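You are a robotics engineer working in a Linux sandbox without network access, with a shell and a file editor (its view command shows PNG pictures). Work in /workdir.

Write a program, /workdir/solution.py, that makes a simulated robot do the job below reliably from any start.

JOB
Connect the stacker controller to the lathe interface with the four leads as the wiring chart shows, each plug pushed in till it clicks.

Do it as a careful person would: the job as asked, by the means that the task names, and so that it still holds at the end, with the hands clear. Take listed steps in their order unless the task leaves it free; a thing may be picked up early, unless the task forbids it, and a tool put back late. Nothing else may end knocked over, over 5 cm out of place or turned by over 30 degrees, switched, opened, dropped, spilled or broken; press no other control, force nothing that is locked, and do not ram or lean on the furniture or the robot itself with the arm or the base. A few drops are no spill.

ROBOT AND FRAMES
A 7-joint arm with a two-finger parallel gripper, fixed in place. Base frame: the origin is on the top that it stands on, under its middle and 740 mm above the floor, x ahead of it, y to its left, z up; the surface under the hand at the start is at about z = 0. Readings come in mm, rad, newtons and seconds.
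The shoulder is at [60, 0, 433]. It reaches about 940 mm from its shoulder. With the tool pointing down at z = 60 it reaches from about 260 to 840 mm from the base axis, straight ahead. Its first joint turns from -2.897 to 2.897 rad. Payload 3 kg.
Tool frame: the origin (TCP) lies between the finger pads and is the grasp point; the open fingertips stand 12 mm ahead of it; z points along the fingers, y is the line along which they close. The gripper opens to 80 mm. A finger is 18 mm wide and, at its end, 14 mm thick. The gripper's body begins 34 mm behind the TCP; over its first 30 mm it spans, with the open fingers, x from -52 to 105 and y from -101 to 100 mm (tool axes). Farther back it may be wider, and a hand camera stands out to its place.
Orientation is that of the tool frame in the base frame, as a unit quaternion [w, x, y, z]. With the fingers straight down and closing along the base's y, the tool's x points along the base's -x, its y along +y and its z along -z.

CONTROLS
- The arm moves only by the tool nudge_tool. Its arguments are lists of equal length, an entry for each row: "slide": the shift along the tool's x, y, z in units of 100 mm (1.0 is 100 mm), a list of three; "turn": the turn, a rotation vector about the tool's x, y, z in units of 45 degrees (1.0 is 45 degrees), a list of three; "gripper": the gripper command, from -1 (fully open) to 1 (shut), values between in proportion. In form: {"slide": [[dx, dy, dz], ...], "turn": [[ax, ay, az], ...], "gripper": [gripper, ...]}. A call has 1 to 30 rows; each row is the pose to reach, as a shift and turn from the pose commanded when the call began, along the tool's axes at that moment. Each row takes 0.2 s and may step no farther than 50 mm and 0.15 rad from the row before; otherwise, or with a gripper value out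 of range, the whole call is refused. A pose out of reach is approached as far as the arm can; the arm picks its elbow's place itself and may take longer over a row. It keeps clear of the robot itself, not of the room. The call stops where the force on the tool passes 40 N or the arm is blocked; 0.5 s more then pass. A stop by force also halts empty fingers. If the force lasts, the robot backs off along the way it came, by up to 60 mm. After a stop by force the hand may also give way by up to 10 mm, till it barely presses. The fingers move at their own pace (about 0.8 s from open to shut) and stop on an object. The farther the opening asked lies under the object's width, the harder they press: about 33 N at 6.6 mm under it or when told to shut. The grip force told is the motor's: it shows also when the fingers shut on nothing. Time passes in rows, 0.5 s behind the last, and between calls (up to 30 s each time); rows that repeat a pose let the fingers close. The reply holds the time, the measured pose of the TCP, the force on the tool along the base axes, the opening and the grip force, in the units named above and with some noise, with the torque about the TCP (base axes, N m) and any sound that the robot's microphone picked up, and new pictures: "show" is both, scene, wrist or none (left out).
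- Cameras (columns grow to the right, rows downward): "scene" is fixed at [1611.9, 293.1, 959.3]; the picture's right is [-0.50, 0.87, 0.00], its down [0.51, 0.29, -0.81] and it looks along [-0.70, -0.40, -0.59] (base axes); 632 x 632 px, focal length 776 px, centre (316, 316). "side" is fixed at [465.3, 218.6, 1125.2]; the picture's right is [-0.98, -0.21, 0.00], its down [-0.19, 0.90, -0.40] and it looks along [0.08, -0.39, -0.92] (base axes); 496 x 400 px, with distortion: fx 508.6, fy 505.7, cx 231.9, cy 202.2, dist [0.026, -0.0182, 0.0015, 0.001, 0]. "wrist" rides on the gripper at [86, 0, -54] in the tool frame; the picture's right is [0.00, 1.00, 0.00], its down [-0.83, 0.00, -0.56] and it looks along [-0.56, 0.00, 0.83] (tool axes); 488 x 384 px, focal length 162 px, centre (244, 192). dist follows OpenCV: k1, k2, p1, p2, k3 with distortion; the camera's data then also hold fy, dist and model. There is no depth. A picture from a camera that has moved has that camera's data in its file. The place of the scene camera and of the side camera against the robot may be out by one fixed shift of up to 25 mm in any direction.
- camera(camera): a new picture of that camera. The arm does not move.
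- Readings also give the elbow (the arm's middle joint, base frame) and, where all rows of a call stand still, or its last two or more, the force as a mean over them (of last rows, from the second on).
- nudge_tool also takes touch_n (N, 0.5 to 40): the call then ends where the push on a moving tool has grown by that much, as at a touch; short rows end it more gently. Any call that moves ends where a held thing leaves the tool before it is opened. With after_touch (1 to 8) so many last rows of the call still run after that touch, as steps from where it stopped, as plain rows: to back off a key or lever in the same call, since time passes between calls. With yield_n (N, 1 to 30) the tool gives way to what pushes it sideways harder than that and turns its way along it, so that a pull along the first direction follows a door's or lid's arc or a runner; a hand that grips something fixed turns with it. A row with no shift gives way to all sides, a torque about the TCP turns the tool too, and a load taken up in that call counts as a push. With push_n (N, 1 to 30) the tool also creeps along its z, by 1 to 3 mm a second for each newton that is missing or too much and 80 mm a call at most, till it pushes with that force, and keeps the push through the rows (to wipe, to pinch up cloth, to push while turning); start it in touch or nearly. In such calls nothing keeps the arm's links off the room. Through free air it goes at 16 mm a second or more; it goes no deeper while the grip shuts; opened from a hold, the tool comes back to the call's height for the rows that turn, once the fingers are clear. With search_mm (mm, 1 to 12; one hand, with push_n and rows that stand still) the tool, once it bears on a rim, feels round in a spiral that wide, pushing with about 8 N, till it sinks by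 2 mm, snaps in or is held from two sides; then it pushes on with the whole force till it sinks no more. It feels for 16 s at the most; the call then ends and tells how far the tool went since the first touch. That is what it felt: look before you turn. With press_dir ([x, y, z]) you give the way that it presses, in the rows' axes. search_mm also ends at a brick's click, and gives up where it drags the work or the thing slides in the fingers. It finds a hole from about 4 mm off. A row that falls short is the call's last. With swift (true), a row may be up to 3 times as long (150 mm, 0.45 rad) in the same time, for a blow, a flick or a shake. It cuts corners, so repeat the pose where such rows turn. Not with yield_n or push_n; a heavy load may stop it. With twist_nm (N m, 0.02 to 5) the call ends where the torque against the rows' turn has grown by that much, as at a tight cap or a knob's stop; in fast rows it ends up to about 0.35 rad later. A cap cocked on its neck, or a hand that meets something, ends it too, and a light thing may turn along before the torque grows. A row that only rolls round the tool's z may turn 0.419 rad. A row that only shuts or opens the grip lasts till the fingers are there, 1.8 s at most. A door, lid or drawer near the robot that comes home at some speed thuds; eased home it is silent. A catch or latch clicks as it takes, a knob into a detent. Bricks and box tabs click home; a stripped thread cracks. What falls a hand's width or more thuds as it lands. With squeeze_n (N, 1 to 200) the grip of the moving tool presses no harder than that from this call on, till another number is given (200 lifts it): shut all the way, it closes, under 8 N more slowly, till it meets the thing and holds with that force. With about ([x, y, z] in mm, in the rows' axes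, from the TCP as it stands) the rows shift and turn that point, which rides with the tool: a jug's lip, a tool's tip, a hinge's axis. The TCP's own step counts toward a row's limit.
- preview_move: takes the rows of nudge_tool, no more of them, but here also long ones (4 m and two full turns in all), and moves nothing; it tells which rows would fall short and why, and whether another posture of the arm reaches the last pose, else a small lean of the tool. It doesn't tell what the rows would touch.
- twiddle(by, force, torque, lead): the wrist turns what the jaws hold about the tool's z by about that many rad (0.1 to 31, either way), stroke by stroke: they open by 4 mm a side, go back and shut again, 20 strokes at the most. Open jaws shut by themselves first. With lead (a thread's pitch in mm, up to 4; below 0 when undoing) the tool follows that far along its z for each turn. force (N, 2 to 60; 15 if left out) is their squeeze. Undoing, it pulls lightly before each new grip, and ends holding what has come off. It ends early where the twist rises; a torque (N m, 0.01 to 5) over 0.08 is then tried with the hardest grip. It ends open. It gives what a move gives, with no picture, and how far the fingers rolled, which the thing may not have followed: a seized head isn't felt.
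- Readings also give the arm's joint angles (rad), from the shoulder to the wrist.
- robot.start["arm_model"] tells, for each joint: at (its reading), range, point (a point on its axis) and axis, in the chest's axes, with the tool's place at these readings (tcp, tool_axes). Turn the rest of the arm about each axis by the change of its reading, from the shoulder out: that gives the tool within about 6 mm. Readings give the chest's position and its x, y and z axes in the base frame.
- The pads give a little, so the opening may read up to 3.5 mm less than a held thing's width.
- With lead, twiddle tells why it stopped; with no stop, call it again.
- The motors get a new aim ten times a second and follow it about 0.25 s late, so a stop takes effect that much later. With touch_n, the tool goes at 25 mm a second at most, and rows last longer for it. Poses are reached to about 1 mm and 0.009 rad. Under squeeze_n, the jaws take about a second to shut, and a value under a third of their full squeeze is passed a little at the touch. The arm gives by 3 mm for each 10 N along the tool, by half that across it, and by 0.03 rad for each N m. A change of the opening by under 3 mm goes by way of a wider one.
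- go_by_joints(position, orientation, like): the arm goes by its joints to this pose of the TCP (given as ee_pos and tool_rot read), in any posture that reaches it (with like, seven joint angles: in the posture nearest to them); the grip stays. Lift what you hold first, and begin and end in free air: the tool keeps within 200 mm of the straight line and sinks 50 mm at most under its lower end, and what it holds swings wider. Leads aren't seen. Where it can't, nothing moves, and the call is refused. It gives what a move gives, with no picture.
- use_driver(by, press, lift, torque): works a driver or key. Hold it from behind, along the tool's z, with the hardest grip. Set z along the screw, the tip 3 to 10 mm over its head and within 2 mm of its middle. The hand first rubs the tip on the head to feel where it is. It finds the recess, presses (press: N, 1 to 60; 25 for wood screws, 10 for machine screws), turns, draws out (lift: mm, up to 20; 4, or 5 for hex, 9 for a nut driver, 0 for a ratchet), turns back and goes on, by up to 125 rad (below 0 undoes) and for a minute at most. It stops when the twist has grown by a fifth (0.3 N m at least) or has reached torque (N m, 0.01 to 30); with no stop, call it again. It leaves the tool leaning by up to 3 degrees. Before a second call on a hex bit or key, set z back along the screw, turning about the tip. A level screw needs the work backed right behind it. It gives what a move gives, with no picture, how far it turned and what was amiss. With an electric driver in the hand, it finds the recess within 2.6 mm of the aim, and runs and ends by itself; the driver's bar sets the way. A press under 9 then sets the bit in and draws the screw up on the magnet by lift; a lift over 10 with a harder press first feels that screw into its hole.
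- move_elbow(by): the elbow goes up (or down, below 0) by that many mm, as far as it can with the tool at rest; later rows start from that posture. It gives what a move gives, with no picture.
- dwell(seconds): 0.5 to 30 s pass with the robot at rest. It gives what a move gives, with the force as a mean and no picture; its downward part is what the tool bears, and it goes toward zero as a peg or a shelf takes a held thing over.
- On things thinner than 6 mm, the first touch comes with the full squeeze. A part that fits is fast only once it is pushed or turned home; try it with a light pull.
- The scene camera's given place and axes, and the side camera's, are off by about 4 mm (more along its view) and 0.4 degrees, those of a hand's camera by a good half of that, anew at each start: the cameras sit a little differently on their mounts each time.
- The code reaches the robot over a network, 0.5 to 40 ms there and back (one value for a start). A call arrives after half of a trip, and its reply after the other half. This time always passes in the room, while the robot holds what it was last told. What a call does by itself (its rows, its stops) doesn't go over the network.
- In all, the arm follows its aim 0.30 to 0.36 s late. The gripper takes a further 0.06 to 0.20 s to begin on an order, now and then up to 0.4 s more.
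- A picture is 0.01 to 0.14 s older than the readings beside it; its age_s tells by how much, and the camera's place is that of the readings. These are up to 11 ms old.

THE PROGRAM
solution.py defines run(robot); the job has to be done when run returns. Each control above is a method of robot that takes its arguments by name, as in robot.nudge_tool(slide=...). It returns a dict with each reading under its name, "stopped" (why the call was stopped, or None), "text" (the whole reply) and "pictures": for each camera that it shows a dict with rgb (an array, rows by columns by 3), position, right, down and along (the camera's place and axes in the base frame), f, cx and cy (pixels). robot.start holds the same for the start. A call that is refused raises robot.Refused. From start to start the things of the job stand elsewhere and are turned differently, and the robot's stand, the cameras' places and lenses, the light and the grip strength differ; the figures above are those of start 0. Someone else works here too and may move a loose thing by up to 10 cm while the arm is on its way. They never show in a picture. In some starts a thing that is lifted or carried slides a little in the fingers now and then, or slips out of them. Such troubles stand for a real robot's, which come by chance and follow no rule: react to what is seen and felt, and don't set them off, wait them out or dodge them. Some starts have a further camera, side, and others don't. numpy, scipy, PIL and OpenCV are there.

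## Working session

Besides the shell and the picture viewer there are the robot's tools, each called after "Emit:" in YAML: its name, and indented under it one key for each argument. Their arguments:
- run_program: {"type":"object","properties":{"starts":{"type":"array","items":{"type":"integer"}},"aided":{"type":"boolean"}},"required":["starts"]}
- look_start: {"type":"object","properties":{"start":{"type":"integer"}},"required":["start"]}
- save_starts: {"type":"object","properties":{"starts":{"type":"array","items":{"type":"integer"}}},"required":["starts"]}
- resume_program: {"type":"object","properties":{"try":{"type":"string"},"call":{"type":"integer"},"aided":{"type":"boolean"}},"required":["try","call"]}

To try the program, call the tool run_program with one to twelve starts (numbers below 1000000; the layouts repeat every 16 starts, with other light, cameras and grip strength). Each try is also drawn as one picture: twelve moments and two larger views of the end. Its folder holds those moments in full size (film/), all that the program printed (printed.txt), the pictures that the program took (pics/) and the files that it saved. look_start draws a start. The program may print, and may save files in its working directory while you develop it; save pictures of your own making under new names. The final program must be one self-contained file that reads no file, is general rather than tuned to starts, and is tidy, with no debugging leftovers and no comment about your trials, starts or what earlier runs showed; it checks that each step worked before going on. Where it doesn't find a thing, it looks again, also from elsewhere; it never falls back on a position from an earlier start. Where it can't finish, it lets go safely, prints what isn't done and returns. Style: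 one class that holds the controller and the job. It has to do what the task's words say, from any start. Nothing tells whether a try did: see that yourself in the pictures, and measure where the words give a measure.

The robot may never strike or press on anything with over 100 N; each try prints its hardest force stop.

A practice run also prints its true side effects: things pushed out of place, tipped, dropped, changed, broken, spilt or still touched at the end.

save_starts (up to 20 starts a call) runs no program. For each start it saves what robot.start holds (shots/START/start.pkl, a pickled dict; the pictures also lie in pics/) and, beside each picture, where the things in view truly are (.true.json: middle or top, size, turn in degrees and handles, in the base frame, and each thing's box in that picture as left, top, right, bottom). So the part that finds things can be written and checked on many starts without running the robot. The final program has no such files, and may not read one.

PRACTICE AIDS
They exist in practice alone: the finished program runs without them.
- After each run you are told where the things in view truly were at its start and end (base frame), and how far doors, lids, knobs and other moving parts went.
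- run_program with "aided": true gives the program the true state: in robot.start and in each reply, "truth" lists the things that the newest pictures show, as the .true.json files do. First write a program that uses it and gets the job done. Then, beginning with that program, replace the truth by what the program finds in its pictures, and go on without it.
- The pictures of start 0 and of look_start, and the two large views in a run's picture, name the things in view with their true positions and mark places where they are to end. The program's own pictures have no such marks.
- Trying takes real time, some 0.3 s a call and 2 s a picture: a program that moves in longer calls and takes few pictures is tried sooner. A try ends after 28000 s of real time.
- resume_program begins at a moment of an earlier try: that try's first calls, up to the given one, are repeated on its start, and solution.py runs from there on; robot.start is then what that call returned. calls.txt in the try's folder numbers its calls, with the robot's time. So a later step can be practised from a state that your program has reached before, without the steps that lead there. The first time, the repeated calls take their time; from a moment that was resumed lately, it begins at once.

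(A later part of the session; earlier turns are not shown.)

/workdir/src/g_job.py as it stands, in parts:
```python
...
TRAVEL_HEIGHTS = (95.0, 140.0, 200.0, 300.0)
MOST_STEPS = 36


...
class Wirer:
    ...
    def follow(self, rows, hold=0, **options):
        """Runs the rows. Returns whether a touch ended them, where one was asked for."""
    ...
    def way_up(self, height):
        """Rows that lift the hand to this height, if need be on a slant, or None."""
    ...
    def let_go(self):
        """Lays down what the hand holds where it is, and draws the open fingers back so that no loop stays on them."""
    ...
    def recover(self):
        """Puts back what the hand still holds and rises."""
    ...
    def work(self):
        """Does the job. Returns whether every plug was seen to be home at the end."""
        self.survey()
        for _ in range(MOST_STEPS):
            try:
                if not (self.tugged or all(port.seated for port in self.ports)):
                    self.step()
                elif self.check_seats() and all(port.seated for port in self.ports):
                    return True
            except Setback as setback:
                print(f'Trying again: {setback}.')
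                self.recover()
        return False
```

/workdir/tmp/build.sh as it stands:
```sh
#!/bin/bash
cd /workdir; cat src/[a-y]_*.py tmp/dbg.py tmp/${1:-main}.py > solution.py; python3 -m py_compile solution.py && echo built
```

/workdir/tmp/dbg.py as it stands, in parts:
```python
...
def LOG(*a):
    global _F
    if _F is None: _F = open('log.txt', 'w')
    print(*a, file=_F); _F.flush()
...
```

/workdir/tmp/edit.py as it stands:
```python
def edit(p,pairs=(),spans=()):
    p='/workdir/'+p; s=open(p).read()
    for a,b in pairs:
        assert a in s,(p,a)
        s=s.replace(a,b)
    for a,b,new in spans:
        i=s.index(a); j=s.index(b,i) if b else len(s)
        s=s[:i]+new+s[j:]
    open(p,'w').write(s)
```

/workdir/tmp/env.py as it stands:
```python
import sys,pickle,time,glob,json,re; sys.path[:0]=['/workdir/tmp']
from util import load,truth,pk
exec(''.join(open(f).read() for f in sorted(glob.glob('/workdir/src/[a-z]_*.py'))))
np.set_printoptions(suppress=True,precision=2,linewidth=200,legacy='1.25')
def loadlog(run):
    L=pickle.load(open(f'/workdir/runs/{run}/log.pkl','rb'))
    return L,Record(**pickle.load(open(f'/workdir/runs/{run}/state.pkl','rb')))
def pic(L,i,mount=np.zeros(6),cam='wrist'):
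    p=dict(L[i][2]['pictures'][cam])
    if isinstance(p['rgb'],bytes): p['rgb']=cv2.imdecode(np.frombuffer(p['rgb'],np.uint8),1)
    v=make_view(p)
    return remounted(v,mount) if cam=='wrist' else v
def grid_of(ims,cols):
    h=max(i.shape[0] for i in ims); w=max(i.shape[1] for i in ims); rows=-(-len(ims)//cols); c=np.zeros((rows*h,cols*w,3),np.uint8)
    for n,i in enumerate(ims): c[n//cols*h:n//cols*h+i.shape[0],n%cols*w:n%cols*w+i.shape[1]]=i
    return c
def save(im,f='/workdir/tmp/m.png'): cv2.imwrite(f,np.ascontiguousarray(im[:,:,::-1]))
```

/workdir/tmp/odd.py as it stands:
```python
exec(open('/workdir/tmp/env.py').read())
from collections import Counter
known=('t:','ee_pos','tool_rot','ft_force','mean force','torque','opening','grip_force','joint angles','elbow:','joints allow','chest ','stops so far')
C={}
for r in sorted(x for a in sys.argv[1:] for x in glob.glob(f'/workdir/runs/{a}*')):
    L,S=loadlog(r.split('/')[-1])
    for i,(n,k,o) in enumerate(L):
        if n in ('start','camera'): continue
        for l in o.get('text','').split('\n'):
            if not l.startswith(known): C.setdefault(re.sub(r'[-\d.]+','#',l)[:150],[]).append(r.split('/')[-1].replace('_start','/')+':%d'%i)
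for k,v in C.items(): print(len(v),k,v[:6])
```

View /workdir/runs/022_start9/film.png

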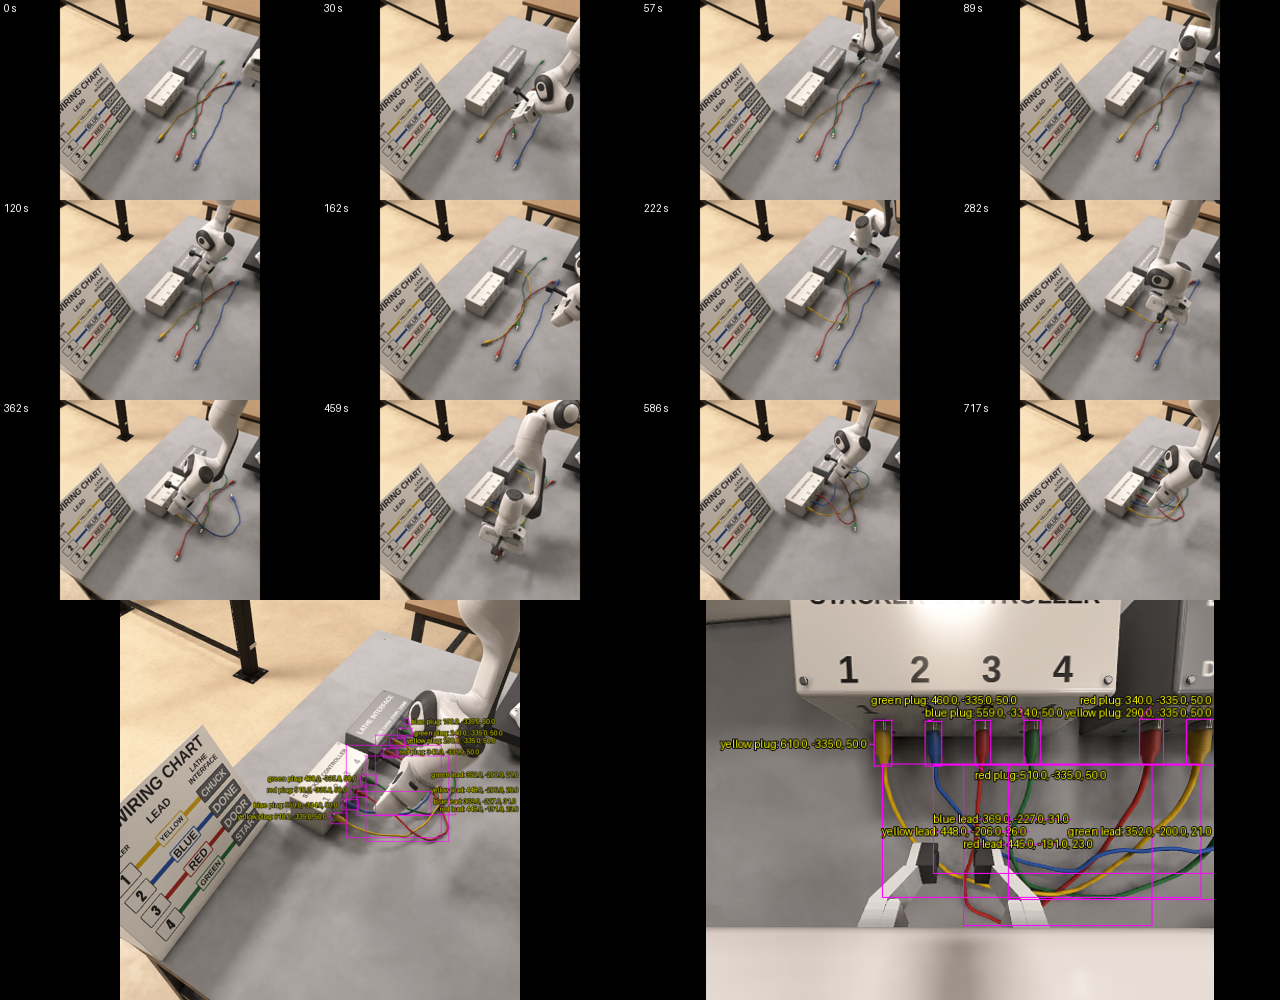

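```bash
cd /workdir && cat > tmp/e1.py <<'E'
exec(open('/workdir/tmp/edit.py').read())
edit('src/g_job.py', pairs=[
("MOST_STEPS = 36\n","MOST_STEPS = 45\n"),
('''                print(f'Trying again: {setback}.')
                self.recover()
        return False
''','''                print(f'Trying again: {setback}.')
                self.recover()
        return False

    def withdraw(self):
        """Lets go of anything still held and lifts the hand well clear."""
        with suppress(Setback, self.robot.Refused):
            self.let_go()
            rows = self.way_up(TRAVEL_HEIGHTS[2])
            if rows is not None:
                self.follow(rows)

    def run(self):
        try:
            done = self.work()
        except Exception as trouble:
            print(f'Stopped: {trouble}.')
            done = False
        self.withdraw()
        missing = [f'the {port.colour} lead at the {port.side}' for port in self.ports if not port.seated]
        if done:
            print('All four leads are connected as the chart shows.')
        elif not self.ports:
            print('Not done: no lead is connected.')
        else:
            print(f"Not done: {', '.join(missing) or 'the last check that every plug is home'}.")


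def run(robot):
    Wirer(robot).run()
'''),
])
E
python3 tmp/e1.py; cat > tmp/main.py <<'E'
_wk = Wirer.work
def _wk2(s):
    try: return _wk(s)
    except Exception:
        LOG(_tb.format_exc()); raise
Wirer.work = _wk2
def main(w):
    globals()['MOST_STEPS'] = 32
    w.run(); print('steps', sum(e.kind == 'look' for e in _EV))
E
tmp/build.sh main
```

```text
built
```

Emit:
run_program:
  starts: [16,17,18,19,20,21,22,23,24,25,26,27]

```text
start 16: the program ran to its end; ended at 530 s after 195 calls; force stops 0; side effects: none; picture: runs/023_start16/film.png
truly, at the start (base frame, mm): yellow lead middle [552.0, -181.0, 3.0]; yellow plug middle [830.0, -125.0, 7.0], turned -86.0 degrees; yellow plug middle [271.0, -225.0, 7.0], turned -80.0 degrees; blue lead middle [540.0, -150.0, 5.0]; blue plug middle [818.0, -208.0, 7.0], turned -95.0 degrees; blue plug middle [260.0, -97.0, 7.0], turned -96.0 degrees; red lead middle [399.0, -288.0, 3.0]; red plug middle [682.0, -309.0, 7.0], turned -93.0 degrees; red plug middle [115.0, -266.0, 7.0], turned -93.0 degrees; green lead middle [432.0, -138.0, 3.0]; green plug middle [712.0, -127.0, 7.0], turned -95.0 degrees; green plug middle [151.0, -136.0, 7.0], turned -101.0 degrees
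truly, at the end (base frame, mm): yellow lead middle [484.0, -210.0, 22.0]; yellow plug middle [660.0, -335.0, 50.0], turned -139.0 degrees; yellow plug middle [340.0, -335.0, 50.0], turned 83.0 degrees; blue lead middle [439.0, -223.0, 25.0]; blue plug middle [610.0, -335.0, 50.0], turned -94.0 degrees; blue plug middle [240.0, -335.0, 50.0], turned 179.0 degrees; red lead middle [479.0, -189.0, 23.0]; red plug middle [560.0, -335.0, 50.0], turned 37.0 degrees; red plug middle [390.0, -335.0, 50.0], turned 156.0 degrees; green lead middle [403.0, -195.0, 25.0]; green plug middle [510.0, -335.0, 50.0], turned 141.0 degrees; green plug middle [290.0, -335.0, 50.0], turned -115.0 degrees; wiring chart middle [921.0, -515.0, 133.0], turned 174.0 degrees
All four leads are connected as the chart shows.
steps 8
real 902 calls 195

start 17: the program ran to its end; ended at 708 s after 267 calls; force stops 0; side effects: none; picture: runs/023_start17/film.png
truly, at the start (base frame, mm): yellow lead middle [337.0, 304.0, 3.0]; yellow plug middle [364.0, 586.0, 7.0], turned -4.0 degrees; yellow plug middle [311.0, 23.0, 7.0], turned 0.0 degrees; blue lead middle [197.0, 308.0, 4.0]; blue plug middle [164.0, 556.0, 7.0], turned 153.0 degrees; blue plug middle [266.0, 53.0, 7.0], turned -10.0 degrees; red lead middle [300.0, 409.0, 4.0]; red plug middle [268.0, 690.0, 7.0], turned 8.0 degrees; red plug middle [339.0, 128.0, 7.0], turned -2.0 degrees; green lead middle [202.0, 327.0, 3.0]; green plug middle [202.0, 611.0, 7.0], turned 0.0 degrees; green plug middle [192.0, 44.0, 7.0], turned -1.0 degrees
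truly, at the end (base frame, mm): yellow lead middle [257.0, 454.0, 22.0]; yellow plug middle [385.0, 610.0, 50.0], turned -90.0 degrees; yellow plug middle [385.0, 290.0, 50.0], turned 137.0 degrees; blue lead middle [270.0, 377.0, 24.0]; blue plug middle [385.0, 560.0, 50.0], turned 90.0 degrees; blue plug middle [384.0, 190.0, 50.0], turned 90.0 degrees; red lead middle [243.0, 406.0, 36.0]; red plug middle [384.0, 510.0, 50.0], turned 88.0 degrees; red plug middle [385.0, 340.0, 50.0], turned 90.0 degrees; green lead middle [277.0, 352.0, 38.0]; green plug middle [385.0, 460.0, 50.0], turned 45.0 degrees; green plug middle [385.0, 240.0, 50.0], turned -92.0 degrees; wiring chart middle [541.0, 886.0, 133.0], turned -99.0 degrees
Trying again: none of the free plugs can be got hold of.
Trying again: the fingers landed on something.
Trying again: none of the free plugs can be got hold of.
Trying again: the red plug is not where it was seen.
All four leads are connected as the chart shows.
steps 14
real 1189 calls 267

start 18: the program ran to its end; ended at 838 s after 308 calls; force stops 0; side effects: none; picture: runs/023_start18/film.png
truly, at the start (base frame, mm): yellow lead middle [401.0, -244.0, 3.0]; yellow plug middle [686.0, -233.0, 7.0], turned -86.0 degrees; yellow plug middle [117.0, -255.0, 7.0], turned -86.0 degrees; blue lead middle [361.0, -168.0, 3.0]; blue plug middle [644.0, -153.0, 7.0], turned -78.0 degrees; blue plug middle [78.0, -165.0, 7.0], turned -89.0 degrees; red lead middle [342.0, -344.0, 3.0]; red plug middle [626.0, -356.0, 7.0], turned -92.0 degrees; red plug middle [57.0, -331.0, 7.0], turned -91.0 degrees; green lead middle [385.0, -205.0, 7.0]; green plug middle [650.0, -114.0, 7.0], turned 116.0 degrees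; green plug middle [108.0, -212.0, 7.0], turned -104.0 degrees
truly, at the end (base frame, mm): yellow lead middle [399.0, -256.0, 25.0]; yellow plug middle [560.0, -385.0, 50.0], turned -124.0 degrees; yellow plug middle [240.0, -384.0, 50.0], turned -103.0 degrees; blue lead middle [335.0, -273.0, 27.0]; blue plug middle [510.0, -385.0, 50.0], turned -67.0 degrees; blue plug middle [140.0, -384.0, 50.0], turned 179.0 degrees; red lead middle [318.0, -259.0, 28.0]; red plug middle [460.0, -385.0, 50.0], turned -180.0 degrees; red plug middle [290.0, -385.0, 50.0], turned 47.0 degrees; green lead middle [344.0, -258.0, 32.0]; green plug middle [410.0, -385.0, 50.0], turned 0.0 degrees; green plug middle [190.0, -384.0, 49.0], turned -3.0 degrees
Trying again: there is no room for the fingers at the yellow lead.
Trying again: the fingers landed on something.
Trying again: the fingers landed on something.
All four leads are connected as the chart shows.
steps 15
real 1360 calls 308

start 19: the program ran to its end; ended at 506 s after 190 calls; force stops 0; side effects: none; picture: runs/023_start19/film.png
truly, at the start (base frame, mm): yellow lead middle [455.0, -315.0, 3.0]; yellow plug middle [739.0, -304.0, 7.0], turned -87.0 degrees; yellow plug middle [171.0, -326.0, 7.0], turned -86.0 degrees; blue lead middle [515.0, -64.0, 3.0]; blue plug middle [799.0, -54.0, 7.0], turned -87.0 degrees; blue plug middle [230.0, -74.0, 7.0], turned -87.0 degrees; red lead middle [322.0, -304.0, 3.0]; red plug middle [606.0, -292.0, 7.0], turned -87.0 degrees; red plug middle [37.0, -316.0, 7.0], turned -86.0 degrees; green lead middle [449.0, -153.0, 3.0]; green plug middle [732.0, -122.0, 7.0], turned -82.0 degrees; green plug middle [166.0, -185.0, 7.0],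 turned -83.0 degrees
truly, at the end (base frame, mm): yellow lead middle [449.0, -207.0, 22.0]; yellow plug middle [610.0, -335.0, 50.0], turned -18.0 degrees; yellow plug middle [290.0, -335.0, 50.0], turned -9.0 degrees; blue lead middle [377.0, -218.0, 29.0]; blue plug middle [560.0, -335.0, 50.0], turned -42.0 degrees; blue plug middle [190.0, -335.0, 50.0], turned 170.0 degrees; red lead middle [424.0, -190.0, 20.0]; red plug middle [510.0, -335.0, 50.0], turned -180.0 degrees; red plug middle [340.0, -334.0, 50.0], turned 127.0 degrees; green lead middle [359.0, -194.0, 25.0]; green plug middle [460.0, -335.0, 50.0], turned 93.0 degrees; green plug middle [240.0, -335.0, 50.0], turned 180.0 degrees
All four leads are connected as the chart shows.
steps 8
real 904 calls 190

start 20: the program ran to its end; ended at 578 s after 209 calls; force stops 0; side effects: none; picture: runs/023_start20/film.png
truly, at the start (base frame, mm): yellow lead middle [434.0, -309.0, 4.0]; yellow plug middle [712.0, -327.0, 7.0], turned -83.0 degrees; yellow plug middle [155.0, -275.0, 7.0], turned -88.0 degrees; blue lead middle [405.0, -129.0, 3.0]; blue plug middle [689.0, -108.0, 7.0], turned -85.0 degrees; blue plug middle [121.0, -150.0, 7.0], turned -85.0 degrees; red lead middle [408.0, -286.0, 3.0]; red plug middle [683.0, -247.0, 7.0], turned -92.0 degrees; red plug middle [135.0, -332.0, 7.0], turned -94.0 degrees; green lead middle [283.0, -181.0, 3.0]; green plug middle [562.0, -127.0, 7.0], turned -66.0 degrees; green plug middle [4.0, -236.0, 7.0], turned -78.0 degrees
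truly, at the end (base frame, mm): yellow lead middle [398.0, -256.0, 21.0]; yellow plug middle [560.0, -385.0, 50.0], turned -82.0 degrees; yellow plug middle [240.0, -384.0, 49.0], turned 94.0 degrees; blue lead middle [328.0, -266.0, 29.0]; blue plug middle [510.0, -384.0, 49.0], turned -103.0 degrees; blue plug middle [140.0, -385.0, 50.0], turned 179.0 degrees; red lead middle [381.0, -241.0, 19.0]; red plug middle [460.0, -384.0, 49.0], turned -59.0 degrees; red plug middle [290.0, -385.0, 50.0], turned 122.0 degrees; green lead middle [307.0, -243.0, 30.0]; green plug middle [410.0, -385.0, 50.0], turned 0.0 degrees; green plug middle [190.0, -385.0, 50.0], turned 0.0 degrees
All four leads are connected as the chart shows.
steps 9
real 1036 calls 209

start 21: the program ran to its end; ended at 608 s after 238 calls; force stops 0; side effects: none; picture: runs/023_start21/film.png
truly, at the start (base frame, mm): yellow lead middle [350.0, -206.0, 3.0]; yellow plug middle [634.0, -190.0, 7.0], turned -86.0 degrees; yellow plug middle [66.0, -221.0, 7.0], turned -85.0 degrees; blue lead middle [572.0, -9.0, 3.0]; blue plug middle [855.0, 20.0, 7.0], turned -83.0 degrees; blue plug middle [289.0, -39.0, 7.0], turned -83.0 degrees; red lead middle [552.0, -238.0, 3.0]; red plug middle [836.0, -234.0, 7.0], turned -88.0 degrees; red plug middle [267.0, -242.0, 7.0], turned -88.0 degrees; green lead middle [554.0, -109.0, 3.0]; green plug middle [837.0, -82.0, 7.0], turned -83.0 degrees; green plug middle [270.0, -137.0, 7.0], turned -83.0 degrees
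truly, at the end (base frame, mm): yellow lead middle [499.0, -157.0, 21.0]; yellow plug middle [660.0, -285.0, 50.0], turned -97.0 degrees; yellow plug middle [340.0, -285.0, 50.0], turned 24.0 degrees; blue lead middle [428.0, -167.0, 30.0]; blue plug middle [610.0, -285.0, 50.0], turned -169.0 degrees; blue plug middle [240.0, -285.0, 50.0], turned 111.0 degrees; red lead middle [476.0, -140.0, 21.0]; red plug middle [560.0, -285.0, 50.0], turned -121.0 degrees; red plug middle [390.0, -285.0, 50.0], turned 95.0 degrees; green lead middle [420.0, -154.0, 25.0]; green plug middle [511.0, -285.0, 50.0], turned 178.0 degrees; green plug middle [291.0, -284.0, 50.0], turned -124.0 degrees
Trying again: the fingers landed on something.
All four leads are connected as the chart shows.
steps 11
real 1147 calls 238

start 22: the program ran to its end; ended at 505 s after 174 calls; force stops 0; side effects: none; picture: runs/023_start22/film.png
truly, at the start (base frame, mm): yellow lead middle [569.0, -138.0, 3.0]; yellow plug middle [842.0, -194.0, 7.0], turned -95.0 degrees; yellow plug middle [294.0, -98.0, 7.0], turned -84.0 degrees; blue lead middle [458.0, 39.0, 3.0]; blue plug middle [743.0, 41.0, 7.0], turned -89.0 degrees; blue plug middle [174.0, 37.0, 7.0], turned -89.0 degrees; red lead middle [415.0, -152.0, 4.0]; red plug middle [698.0, -123.0, 7.0], turned -93.0 degrees; red plug middle [131.0, -171.0, 7.0], turned -82.0 degrees; green lead middle [472.0, -49.0, 3.0]; green plug middle [756.0, -56.0, 7.0], turned -90.0 degrees; green plug middle [187.0, -44.0, 7.0], turned -90.0 degrees
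truly, at the end (base frame, mm): yellow lead middle [502.0, -108.0, 21.0]; yellow plug middle [660.0, -235.0, 50.0], turned -153.0 degrees; yellow plug middle [340.0, -235.0, 50.0], turned 153.0 degrees; blue lead middle [429.0, -116.0, 29.0]; blue plug middle [610.0, -235.0, 50.0], turned -18.0 degrees; blue plug middle [240.0, -234.0, 50.0], turned -125.0 degrees; red lead middle [440.0, -104.0, 25.0]; red plug middle [560.0, -235.0, 50.0], turned -3.0 degrees; red plug middle [390.0, -234.0, 49.0], turned 179.0 degrees; green lead middle [438.0, -5.0, 16.0]; green plug middle [510.0, -235.0, 50.0], turned 7.0 degrees; green plug middle [254.0, 4.0, 7.0], turned -37.0 degrees
Trying again: no clear way to where the hand has to go.
Trying again: no clear way to where the hand has to go.
Trying again: no clear way to where the hand has to go.
Trying again: no clear way to where the hand has to go.
Trying again: no clear way to where the hand has to go.
Trying again: no clear way to where the hand has to go.
Trying again: no clear way to where the hand has to go.
Stopped: -1.1275 is not a number from -1 to 1.
Not done: the green lead at the lathe.
steps 7
real 889 calls 174

start 23: the program ran to its end; ended at 722 s after 259 calls; force stops 0; side effects: none; picture: runs/023_start23/film.png
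truly, at the start (base frame, mm): yellow lead middle [444.0, -225.0, 3.0]; yellow plug middle [729.0, -221.0, 7.0], turned -88.0 degrees; yellow plug middle [160.0, -228.0, 7.0], turned -88.0 degrees; blue lead middle [525.0, 11.0, 3.0]; blue plug middle [805.0, -37.0, 7.0], turned -99.0 degrees; blue plug middle [244.0, 59.0, 7.0], turned -99.0 degrees; red lead middle [508.0, -106.0, 3.0]; red plug middle [792.0, -120.0, 7.0], turned -92.0 degrees; red plug middle [224.0, -91.0, 7.0], turned -92.0 degrees; green lead middle [336.0, -144.0, 3.0]; green plug middle [621.0, -133.0, 7.0], turned -86.0 degrees; green plug middle [52.0, -156.0, 7.0], turned -87.0 degrees
truly, at the end (base frame, mm): yellow lead middle [452.0, -108.0, 20.0]; yellow plug middle [610.0, -235.0, 50.0], turned -139.0 degrees; yellow plug middle [290.0, -235.0, 50.0], turned 67.0 degrees; blue lead middle [377.0, -120.0, 23.0]; blue plug middle [560.0, -235.0, 50.0], turned -117.0 degrees; blue plug middle [190.0, -235.0, 50.0], turned 3.0 degrees; red lead middle [436.0, -90.0, 23.0]; red plug middle [510.0, -235.0, 50.0], turned -174.0 degrees; red plug middle [340.0, -235.0, 50.0], turned 29.0 degrees; green lead middle [316.0, -109.0, 35.0]; green plug middle [460.0, -235.0, 50.0], turned 180.0 degrees; green plug middle [240.0, -235.0, 50.0], turned 180.0 degrees
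Trying again: the blue plug has slid too far in the fingers.
All four leads are connected as the chart shows.
steps 11
real 1231 calls 259

start 24: the program ran to its end; ended at 801 s after 287 calls; force stops 0; side effects: none; picture: runs/023_start24/film.png
truly, at the start (base frame, mm): yellow lead middle [472.0, -287.0, 3.0]; yellow plug middle [756.0, -301.0, 7.0], turned -93.0 degrees; yellow plug middle [189.0, -290.0, 7.0], turned -89.0 degrees; blue lead middle [472.0, -58.0, 3.0]; blue plug middle [752.0, -113.0, 7.0], turned -100.0 degrees; blue plug middle [193.0, -4.0, 7.0], turned -100.0 degrees; red lead middle [327.0, -278.0, 5.0]; red plug middle [552.0, -131.0, 7.0], turned -42.0 degrees; red plug middle [52.0, -314.0, 7.0], turned -88.0 degrees; green lead middle [318.0, -225.0, 3.0]; green plug middle [602.0, -241.0, 7.0], turned -92.0 degrees; green plug middle [34.0, -211.0, 7.0], turned -92.0 degrees
truly, at the end (base frame, mm): yellow lead middle [432.0, -214.0, 20.0]; yellow plug middle [610.0, -335.0, 50.0], turned -100.0 degrees; yellow plug middle [290.0, -335.0, 50.0], turned 151.0 degrees; blue lead middle [388.0, -221.0, 26.0]; blue plug middle [560.0, -335.0, 50.0], turned -61.0 degrees; blue plug middle [190.0, -335.0, 50.0], turned -160.0 degrees; red lead middle [420.0, -207.0, 33.0]; red plug middle [510.0, -335.0, 50.0], turned 95.0 degrees; red plug middle [340.0, -335.0, 50.0], turned -180.0 degrees; green lead middle [348.0, -204.0, 21.0]; green plug middle [460.0, -335.0, 50.0], turned -10.0 degrees; green plug middle [240.0, -335.0, 50.0], turned 134.0 degrees
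Trying again: the fingers landed on something.
Trying again: the fingers landed on something.
All four leads are connected as the chart shows.
steps 14
real 1315 calls 287

start 25: the program ran to its end; ended at 958 s after 346 calls; force stops 0; side effects: none; picture: runs/023_start25/film.png
truly, at the start (base frame, mm): yellow lead middle [470.0, -247.0, 4.0]; yellow plug middle [749.0, -295.0, 7.0], turned -91.0 degrees; yellow plug middle [191.0, -207.0, 7.0], turned -88.0 degrees; blue lead middle [492.0, -105.0, 3.0]; blue plug middle [776.0, -95.0, 7.0], turned -87.0 degrees; blue plug middle [207.0, -116.0, 7.0], turned -87.0 degrees; red lead middle [500.0, -201.0, 4.0]; red plug middle [782.0, -182.0, 7.0], turned -81.0 degrees; red plug middle [233.0, -152.0, 7.0], turned 179.0 degrees; green lead middle [371.0, -249.0, 5.0]; green plug middle [643.0, -176.0, 8.0], turned -155.0 degrees; green plug middle [89.0, -260.0, 7.0], turned -94.0 degrees
truly, at the end (base frame, mm): yellow lead middle [436.0, -207.0, 23.0]; yellow plug middle [610.0, -334.0, 50.0], turned -177.0 degrees; yellow plug middle [290.0, -334.0, 50.0], turned 148.0 degrees; blue lead middle [377.0, -217.0, 26.0]; blue plug middle [560.0, -334.0, 49.0], turned -63.0 degrees; blue plug middle [190.0, -334.0, 50.0], turned 155.0 degrees; red lead middle [408.0, -206.0, 26.0]; red plug middle [510.0, -334.0, 50.0], turned -73.0 degrees; red plug middle [340.0, -334.0, 51.0], turned 0.0 degrees; green lead middle [339.0, -199.0, 21.0]; green plug middle [460.0, -334.0, 49.0], turned -177.0 degrees; green plug middle [240.0, -334.0, 50.0], turned 136.0 degrees
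Trying again: the fingers landed on something.
Trying again: the red plug did not enter its socket.
Trying again: the red plug did not enter its socket.
All four leads are connected as the chart shows.
steps 15
real 1652 calls 346

start 26: the program ran to its end; ended at 577 s after 233 calls; force stops 0; side effects: none; picture: runs/023_start26/film.png
truly, at the start (base frame, mm): yellow lead middle [362.0, -455.0, 3.0]; yellow plug middle [554.0, -665.0, 7.0], turned -137.0 degrees; yellow plug middle [170.0, -244.0, 7.0], turned -136.0 degrees; blue lead middle [473.0, -378.0, 5.0]; blue plug middle [644.0, -597.0, 7.0], turned 58.0 degrees; blue plug middle [313.0, -149.0, 7.0], turned -130.0 degrees; red lead middle [255.0, -435.0, 3.0]; red plug middle [450.0, -642.0, 7.0], turned -136.0 degrees; red plug middle [61.0, -227.0, 7.0], turned -136.0 degrees; green lead middle [425.0, -331.0, 3.0]; green plug middle [655.0, -499.0, 7.0], turned -122.0 degrees; green plug middle [197.0, -161.0, 7.0], turned -125.0 degrees
truly, at the end (base frame, mm): yellow lead middle [346.0, -427.0, 21.0]; yellow plug middle [372.0, -632.0, 50.0], turned 176.0 degrees; yellow plug middle [145.0, -406.0, 50.0], turned 129.0 degrees; blue lead middle [288.0, -386.0, 30.0]; blue plug middle [336.0, -597.0, 50.0], turned -45.0 degrees; blue plug middle [75.0, -336.0, 50.0], turned -45.0 degrees; red lead middle [348.0, -404.0, 22.0]; red plug middle [301.0, -562.0, 51.0], turned 43.0 degrees; red plug middle [181.0, -442.0, 50.0], turned 97.0 degrees; green lead middle [289.0, -352.0, 26.0]; green plug middle [266.0, -526.0, 50.0], turned -147.0 degrees; green plug middle [110.0, -371.0, 50.0], turned -56.0 degrees
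Trying again: the fingers landed on something.
All four leads are connected as the chart shows.
steps 11
real 933 calls 233

start 27: the program ran to its end; ended at 555 s after 197 calls; force stops 0; side effects: none; picture: runs/023_start27/film.png
truly, at the start (base frame, mm): yellow lead middle [566.0, -119.0, 3.0]; yellow plug middle [846.0, -73.0, 7.0], turned -82.0 degrees; yellow plug middle [283.0, -156.0, 7.0], turned -80.0 degrees; blue lead middle [606.0, -35.0, 5.0]; blue plug middle [885.0, -28.0, 7.0], turned 101.0 degrees; blue plug middle [347.0, 56.0, 7.0], turned -127.0 degrees; red lead middle [506.0, -96.0, 4.0]; red plug middle [788.0, -122.0, 7.0], turned -94.0 degrees; red plug middle [224.0, -71.0, 7.0], turned -96.0 degrees; green lead middle [573.0, 30.0, 3.0]; green plug middle [854.0, 81.0, 7.0], turned -76.0 degrees; green plug middle [295.0, -31.0, 7.0], turned -78.0 degrees
truly, at the end (base frame, mm): yellow lead middle [585.0, -60.0, 24.0]; yellow plug middle [760.0, -185.0, 50.0], turned -166.0 degrees; yellow plug middle [440.0, -185.0, 50.0], turned 123.0 degrees; blue lead middle [539.0, -73.0, 24.0]; blue plug middle [710.0, -185.0, 50.0], turned -164.0 degrees; blue plug middle [340.0, -185.0, 50.0], turned -180.0 degrees; red lead middle [555.0, -45.0, 25.0]; red plug middle [660.0, -185.0, 50.0], turned -179.0 degrees; red plug middle [490.0, -185.0, 50.0], turned 89.0 degrees; green lead middle [513.0, -46.0, 22.0]; green plug middle [610.0, -185.0, 50.0], turned -117.0 degrees; green plug middle [390.0, -185.0, 50.0], turned 170.0 degrees
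All four leads are connected as the chart shows.
steps 9
real 990 calls 197
```

```bash
cd /workdir; tail -62 runs/023_start22/log.txt | head -36 | cut -c1-190; python3 tmp/odd.py 023 | cut -c1-260
```

```text
> see_leads
! see_leads no clear way to where the hand has to go
> recover
   #173 nudge_tool EXC -1.1275 is not a number from -1 to 1
Traceback (most recent call last):
  File "solution.py", line 1455, in work
    self.step()
    ~~~~~~~~~^^
  File "solution.py", line 1436, in step
    plans = [plan for lead in self.see_leads() for plan in plan_for(lead, self.tried[lead.colour], self.bench, obstacles)]
                              ~~~~~~~~~~~~~~^^
  File "solution.py", line 1562, in _sl2
    n = len(_LOG); r = _sl(s)
                       ~~~^^^
  File "solution.py", line 1533, in g
    try: r = f(*a, **k)
             ~^^^^^^^^^
  File "solution.py", line 1234, in see_leads
    views = [self.look_down(place, 215, heading, 28) for place in places]
             ~~~~~~~~~~~~~~^^^^^^^^^^^^^^^^^^^^^^^^^
  File "solution.py", line 1106, in look_down
    self.travel([make_pose(point + d * out, z, heading, np.radians(lean)) for d in (0, 40, -40, 80, -80, 130, -130)])
    ~~~~~~~~~~~^^^^^^^^^^^^^^^^^^^^^^^^^^^^^^^^^^^^^^^^^^^^^^^^^^^^^^^^^^^^^^^^^^^^^^^^^^^^^^^^^^^^^^^^^^^^^^^^^^^^^^
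  File "solution.py", line 1094, in travel
    raise Setback('no clear way to where the hand has to go')
<run_path>.Setback: no clear way to where the hand has to go

During handling of the above exception, another exception occurred:

Traceback (most recent call last):
  File "solution.py", line 1582, in _wk2
    try: return _wk(s)
                ~~~^^^
  File "solution.py", line 1460, in work
    self.recover()
    ~~~~~~~~~~~~^^
95 heard: snap ['023/16:34', '023/16:55', '023/16:76', '023/16:99', '023/16:120', '023/16:140']
15 the tool went since the first touch: [#, #, #] ['023/16:163', '023/18:90', '023/18:112', '023/18:183', '023/22:96', '023/25:132']
10 stopped in row #: it sank and bears again, or is held from two sides; the commanded pose is now the measured one ['023/16:163', '023/18:90', '023/18:112', '023/18:183', '023/22:96', '023/25:132']
13 stopped in row #: the force on the tool changed by as much as was asked; the commanded pose now lies on the row's line, as far along as the tool got ['023/17:164', '023/18:248', '023/18:262', '023/20:192', '023/21:110', '023/21:193']
1 out of reach, approached as far as the arm can: row # (row #: the arm would meet the robot's body; short by # mm and # rad) ['023/23:121']
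1 heard: thud ['023/25:318']
```

```bash
cd /workdir && grep -B14 -A8 "slid too far" runs/023_start23/log.txt | head -40 | cut -c1-170; grep -E "^@|^! plan|HELD" runs/023_start25/log.txt | cut -c1-120 | tail -22;  grep -E "^@|^! " runs/023_start17/log.txt | cut -c1-120
```

```text
@ PLAN 9 blue lathe cost 27 [210.   66.5  16.  180.   35.    0. ] top 110
> take
   #112 camera pic 112
= fit_plug {rear=[233.2  67.5   7. ] axis=<-175.9,0.0>} (0.1s)
   #113 nudge 4  t 304.1 [216.0, 67.3, 33.0] F [-0.1, -0.8, -0.2] w 21.8 j [-0.   0.6  0.2  2.8 -0.2  0.3  0.3]  
   #114 nudge 2  t 305.1 [213.6, 67.0, 34.1] F [-0.2, -0.3, 0.0] w 21.8 j [-0.   0.6  0.2  2.8 -0.2  0.3  0.3]  
   #115 nudge 2  t 306.1 [214.2, 66.4, 34.0] F [-0.2, 0.1, 0.5] w 21.8 j [-0.   0.6  0.2  2.8 -0.2  0.3  0.3]  
   #116 nudge 7 {'touch_n': 3} t 308.2 [213.8, 64.8, 16.2] F [-0.2, 0.1, 0.6] w 21.8 j [-0.   0.7  0.2  2.8 -0.2  0.3  0.3]  
   #117 nudge 2  t 309.2 [213.9, 65.0, 17.3] F [-0.4, 0.1, -0.2] w 21.8 j [-0.   0.7  0.2  2.8 -0.2  0.3  0.3]  
   #118 nudge 3  t 310.7 [213.9, 65.0, 17.3] F [0.8, -0.7, -0.3] w 12.9 j [-0.   0.7  0.2  2.8 -0.2  0.3  0.3]  
   #119 nudge 22 {'touch_n': 5.0} t 327.1 [194.2, -179.0, 60.2] F [0.0, -0.5, 0.3] w 12.9 j [-0.3  0.5 -0.2  2.8 -2.1  0.6 -0. ]  
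   #120 camera pic 120
= fit_plug {rear=[ 191.6 -160.    50.3] axis=<-90.1,-0.2>} (0.0s)
  HELD tip [34.02, 0.02, -10.41] rear [-18.98, 0.0, -10.24]
! plan the blue plug has slid too far in the fingers
> recover
= depth_in -36.07 (0.0s)
= depth_in -36.44 (0.0s)
= depth_in -36.07 (0.0s)
= depth_in -36.44 (0.0s)
= depth_in -36.07 (0.0s)
= depth_in -36.44 (0.0s)
= depth_in -36.07 (0.0s)
@ PLAN 9 green lathe cost 152 [  50.1 -260.7   15.7  165.    25.     0. ] top 110
  HELD tip [35.54, 0.02, -9.36] rear [-17.46, -0.0, -9.12]
@ PLAN 11 green stacker cost 98 [ 596.  -158.    15.7  352.5   25.     0. ] top 119
  HELD tip [33.57, 0.03, -13.05] rear [-19.43, -0.0, -12.82]
@ PLAN 13 blue stacker cost 256 [772.  -96.   15.7 360.   25.    0. ] top 260
  HELD tip [32.48, 0.02, -10.17] rear [-20.51, -0.01, -9.89]
@ PLAN 15 blue lathe cost 10 [357.7 -67.6  15.7 225.   25.    0. ] top 110
  HELD tip [34.27, 0.02, -10.01] rear [-18.73, -0.01, -9.84]
@ PLAN 17 red stacker cost 267 [ 780.  -184.1   15.7  367.5   25.     0. ] top 260
  HELD tip [34.19, 0.02, -9.13] rear [-18.81, -0.0, -9.08]
@ PLAN 19 red lathe cost 98 [ 414.  -146.4   15.7  172.5   25.     0. ] top 119
! plan the fingers landed on something
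@ PLAN 21 red shift cost 116 [ 540.3 -115.1   13.   208.5    0.     0. ] top 78
@ PLAN 23 red shift cost 146 [560.4 -86.6  13.  202.    0.    0. ] top 78
@ PLAN 25 red lathe cost 99 [ 445.7 -149.5   15.7  225.    25.     0. ] top 119
  HELD tip [34.16, 0.05, -13.67] rear [-18.84, 0.0, -14.18]
! plan the red plug did not enter its socket
@ PLAN 27 red lathe cost 167 [ 447.7 -161.5   15.7  225.    25.     0. ] top 119
  HELD tip [32.52, 0.08, -14.52] rear [-20.48, 0.12, -14.32]
! plan the red plug did not enter its socket
@ PLAN 29 red lathe cost 99 [ 472.1 -129.7   15.7  330.    25.     0. ] top 119
  HELD tip [33.44, 0.13, -13.62] rear [-19.56, 0.14, -14.07]
@ PLAN 1 yellow lathe cost 167 [309.8  25.9  15.7 277.5  25.    0. ] top 440
@ PLAN 3 yellow stacker cost 16 [267.  515.   15.7 352.5  25.    0. ] top 119
@ PLAN 5 blue lathe cost 220 [266.1  57.9  15.7 262.5  25.    0. ] top 110
@ PLAN 7 blue stacker cost 7 [161.5 552.   15.7 420.   25.    0. ] top 119
@ PLAN 9 green stacker cost 345 [204.  605.9  15.7 450.   25.    0. ] top 260
@ PLAN 11 green lathe cost 97 [229.8 279.9  15.7 277.5  25.    0. ] top 119
@ PLAN 14 red shift cost 156 [323.3 714.4  15.7 143.5  25.    0. ] top 81
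! take the fingers landed on something
! plan the fingers landed on something
@ PLAN 17 red shift cost 227 [304.5 713.3  13.  307.5   0.    0. ] top 78
@ PLAN 19 red stacker cost 240 [ 90.9 728.7  15.7 165.   25.    0. ] top 440
@ PLAN 21 red lathe cost 99 [221.6 525.8  15.7 292.5  25.    0. ] top 119
! take the red plug is not where it was seen
! plan the red plug is not where it was seen
@ PLAN 23 red shift cost 104 [192.8 575.1  13.  304.5   0.    0. ] top 78
@ PLAN 25 red lathe cost 12 [197.  630.9  15.7 360.   25.    0. ] top 119
```

```bash
cd /workdir && grep -n -m1 -B22 "! see_leads" runs/023_start22/log.txt | cut -c1-170; sed -n '/slid too far/,/PLAN 11/p' runs/023_start23/log.txt | grep "#" | cut -c1-150 | head; sed -n '/PLAN 25 /,/PLAN 29/p' runs/023_start25/log.txt | grep -v "depth_in\|push_force\|see_leads" | sed 's/j \[.*\]//' | cut -c1-150 | head -50
```

```text
259-   #156 nudge 16 {'touch_n': 5.0} t 418.3 [555.9, -54.5, 392.1] F [0.7, 0.4, 0.2] w 13.1 j [-0.4 -0.3  0.3  2.6  0.3  0.4 -3.5]  
260-   #157 nudge 16 {'touch_n': 5.0} t 436.4 [521.0, 53.7, 327.0] F [0.5, 0.3, 0.2] w 13.1 j [-0.9 -0.4  1.1  2.7  0.1  0.3 -2.4]  
261-   #158 nudge 15 {'touch_n': 5.0} t 451.7 [508.7, -180.3, 57.0] F [0.5, -0.6, -0.1] w 13.1 j [-2.7 -0.9  2.6  2.4  0.3  0.  -1.8]  
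262-   #159 camera pic 159
263-= fit_plug {rear=[ 508.7 -162.1   46.6] axis=<-90.2,0.2>} (0.0s)
264-  HELD tip [34.82, -0.13, -10.2] rear [-18.18, -0.1, -10.35]
265-> enter
266-   #160 nudge 5  t 453.3 [510.0, -211.4, 61.3] F [0.4, -0.1, -0.6] w 13.1 j [-2.8 -0.9  2.6  2.3  0.2  0.  -1.8]  
267-   #161 nudge 2  t 454.4 [509.7, -211.2, 60.2] F [-0.2, -0.4, -0.1] w 13.1 j [-2.8 -0.9  2.6  2.4  0.2 -0.  -1.8]  
268-   #162 nudge 7  t 456.4 [509.5, -218.5, 60.2] F [1.6, 4.0, -1.8] w 13.1 j [-2.8 -0.9  2.6  2.3  0.2 -0.  -1.8]  
269-= depth_in 3.24 (0.0s)
270-= depth_in 3.24 (0.0s)
271-> push_home
272-= depth_in 3.24 (0.0s)
273-= push_force 3.79 (0.0s)
274-   #163 nudge 10  t 459.0 [509.5, -226.8, 60.7] F [-2.0, 20.2, -1.1] w 13.1 j [-2.8 -0.9  2.6  2.3  0.2 -0.  -1.9] snap 
275-= push_force 20.87 (0.0s)
276-   #164 nudge 7  t 461.0 [509.5, -226.7, 60.5] F [4.6, -1.2, -2.3] w 13.1 j [-2.8 -0.9  2.6  2.3  0.2 -0.  -1.9]  
277-= push_home True (0.0s)
278-   #165 nudge 3  t 462.9 [509.5, -226.7, 60.4] F [-0.6, 0.5, -0.1] w 22.0 j [-2.8 -0.9  2.6  2.3  0.2 -0.  -1.8]  
279-   #166 nudge 5  t 464.5 [507.5, -218.6, 99.6] F [0.2, -0.4, -0.4] w 22.0 j [-2.7 -0.8  2.5  2.4  0.2  0.  -1.9]  
280-> see_leads
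281:! see_leads no clear way to where the hand has to go
   #121 nudge 11 {'touch_n': 3} t 328.7 [194.1, -179.6, 49.0] F [0.7, 0.1, -0.2] w 12.9 j [-0.4  0.6 -0.2  2.8 -2.1  0.6 -0. ]  
   #122 nudge 3  t 330.1 [194.1, -179.6, 48.9] F [0.5, 0.2, 0.4] w 21.8 j [-0.4  0.6 -0.2  2.8 -2.1  0.6 -0. ]  
   #123 nudge 6  t 332.0 [205.1, -151.4, 87.6] F [0.3, -0.2, 0.4] w 21.8 j [-0.3  0.4 -0.2  2.9 -1.9  0.6 -0.2]  
   #124 nudge 18  t 336.3 [407.4, 122.9, 213.6] F [0.2, -0.2, 0.9] w 21.8 j [ 0.1  0.1  0.3  2.6 -0.7  0.8 -0.6]  
   #125 camera pic 125
   #126 nudge 8  t 338.6 [582.4, 63.2, 216.6] F [-0.1, 0.3, -0.1] w 21.8 j [ 0.   0.4  0.2  2.2 -0.8  0.9 -0.8]  
   #127 camera pic 127
   #128 nudge 9  t 342.6 [426.1, -62.4, 161.2] F [-0.2, 0.1, -0.9] w 21.8 j [-0.1  0.2  0.   2.7 -1.2  0.5 -0.5]  
   #129 camera pic 129
   #130 nudge 1  t 351.8 [426.1, -62.3, 161.2] F [-0.3, 0.2, -0.6] w 21.8 j [-0.1  0.2  0.   2.7 -1.2  0.5 -0.6]  
@ PLAN 25 red lathe cost 99 [ 445.7 -149.5   15.7  225.    25.     0. ] top 119
> take
   #255 camera pic 255
= fit_plug {rear=[ 461.1 -131.2    7. ] axis=<-132.1,0.0>} (0.1s)
   #256 nudge 4  t 664.2 [448.7, -145.3, 37.7] F [0.0, 0.4, 0.1] w 21.8   
   #257 nudge 7 {'touch_n': 3} t 666.3 [447.8, -145.9, 20.6] F [-0.8, 1.1, 0.3] w 21.8   
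   #258 nudge 3  t 667.8 [448.0, -145.9, 21.0] F [-0.5, -0.6, 1.5] w 12.8   
   #259 nudge 16 {'touch_n': 5.0} t 680.0 [341.1, -281.0, 59.7] F [-0.1, 0.7, 0.9] w 12.7   
   #260 camera pic 260
= fit_plug {rear=[ 341.2 -262.2   45.5] axis=<-90.1,0.6>} (0.0s)
  HELD tip [34.16, 0.05, -13.67] rear [-18.84, 0.0, -14.18]
> enter
   #261 nudge 5  t 681.8 [339.6, -312.1, 63.1] F [1.2, 2.0, -0.3] w 12.7   
   #262 nudge 2  t 682.9 [340.5, -312.1, 63.5] F [-0.7, 4.1, -1.4] w 12.7   
   #263 nudge 7  t 685.0 [340.7, -312.4, 63.6] F [-0.6, 20.2, -1.2] w 12.7   
   #264 nudge 3 {'push_n': 9, 'search_mm': 5, 'press_dir': [0.9080179610697443, -0.0008976784348262776, 0.4189302764758979]} t 701.8 [346.1, -312.2, 6
   #265 nudge 7  t 703.9 [346.0, -307.3, 68.1] F [0.0, -0.4, -0.9] w 12.7   
   #266 nudge 2  t 705.0 [341.5, -312.4, 69.4] F [0.4, 0.6, -0.7] w 12.7   
   #267 nudge 2  t 706.1 [340.8, -312.1, 70.3] F [1.4, 3.3, -0.6] w 12.7   
   #268 nudge 7  t 708.2 [340.5, -312.4, 70.3] F [0.2, 19.3, 1.6] w 12.7   
   #269 nudge 3 {'push_n': 9, 'search_mm': 5, 'press_dir': [0.9080179610697443, -0.0008976784348262776, 0.4189302764758979]} t 725.1 [335.2, -312.4, 6
   #270 nudge 7  t 727.2 [335.6, -306.1, 67.8] F [1.7, -0.4, 0.4] w 12.7   
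   #271 nudge 3  t 728.5 [340.3, -312.2, 58.1] F [0.3, 0.3, -0.1] w 12.7   
   #272 nudge 7  t 730.6 [340.6, -317.1, 54.9] F [-2.0, 10.4, -3.5] w 12.7   
   #273 nudge 3 {'push_n': 9, 'search_mm': 5, 'press_dir': [0.9080179610697443, -0.0008976784348262776, 0.4189302764758979]} t 747.5 [337.5, -317.6, 5
   #274 nudge 7  t 749.6 [337.1, -314.2, 58.5] F [7.6, -1.6, -4.3] w 12.8   
! enter the red plug did not enter its socket
! plan the red plug did not enter its socket
> recover
   #275 nudge 7  t 751.6 [334.0, -288.8, 60.2] F [0.1, -0.7, -0.2] w 12.8   
   #276 nudge 16 {'touch_n': 5.0} t 763.2 [447.8, -146.4, 45.7] F [-0.1, -0.8, 1.1] w 12.8   
   #277 nudge 6 {'touch_n': 3} t 765.1 [448.5, -145.9, 22.8] F [-0.5, -1.0, 3.6] w 12.8   
   #278 nudge 3  t 766.6 [448.4, -145.9, 22.0] F [0.0, -0.6, 1.3] w 21.7   
   #279 nudge 6  t 768.5 [462.5, -129.7, 68.7] F [-0.3, 0.0, 0.2] w 21.7   
   #280 nudge 11  t 771.4 [581.6, -42.2, 215.4] F [0.8, -0.4, 0.6] w 21.7   
   #281 camera pic 281
   #282 nudge 8  t 773.7 [419.4, -86.0, 213.7] F [0.1, 0.8, 0.5] w 21.7   
   #283 camera pic 283
   #284 nudge 5  t 776.4 [463.8, -88.1, 159.2] F [0.8, -0.9, 0.7] w 21.7   
   #285 camera pic 285
   #286 nudge 12  t 788.2 [448.5, -160.6, 55.9] F [-0.5, 0.5, -0.1] w 21.7   
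@ PLAN 27 red lathe cost 167 [ 447.7 -161.5   15.7  225.    25.     0. ] top 119
> take
   #287 camera pic 287
= fit_plug {rear=[ 464.6 -145.5    7. ] axis=<-138.5,0.0>} (0.1s)
   #288 nudge 3  t 789.6 [450.0, -157.2, 38.0] F [0.5, -0.1, 0.5] w 21.7   
   #289 nudge 2  t 790.7 [450.0, -158.7, 37.0] F [0.0, 0.5, -0.4] w 21.7   
   #290 nudge 2  t 791.8 [450.8, -157.7, 36.8] F [-0.4, 0.4, 0.1] w 21.7   
   #291 nudge 7 {'touch_n': 3} t 793.9 [450.6, -157.0, 21.2] F [-1.0, -0.6, 0.6] w 21.7   
   #292 nudge 3  t 795.4 [450.6, -157.0, 21.4] F [0.2, -0.7, 0.2] w 13.9   
```

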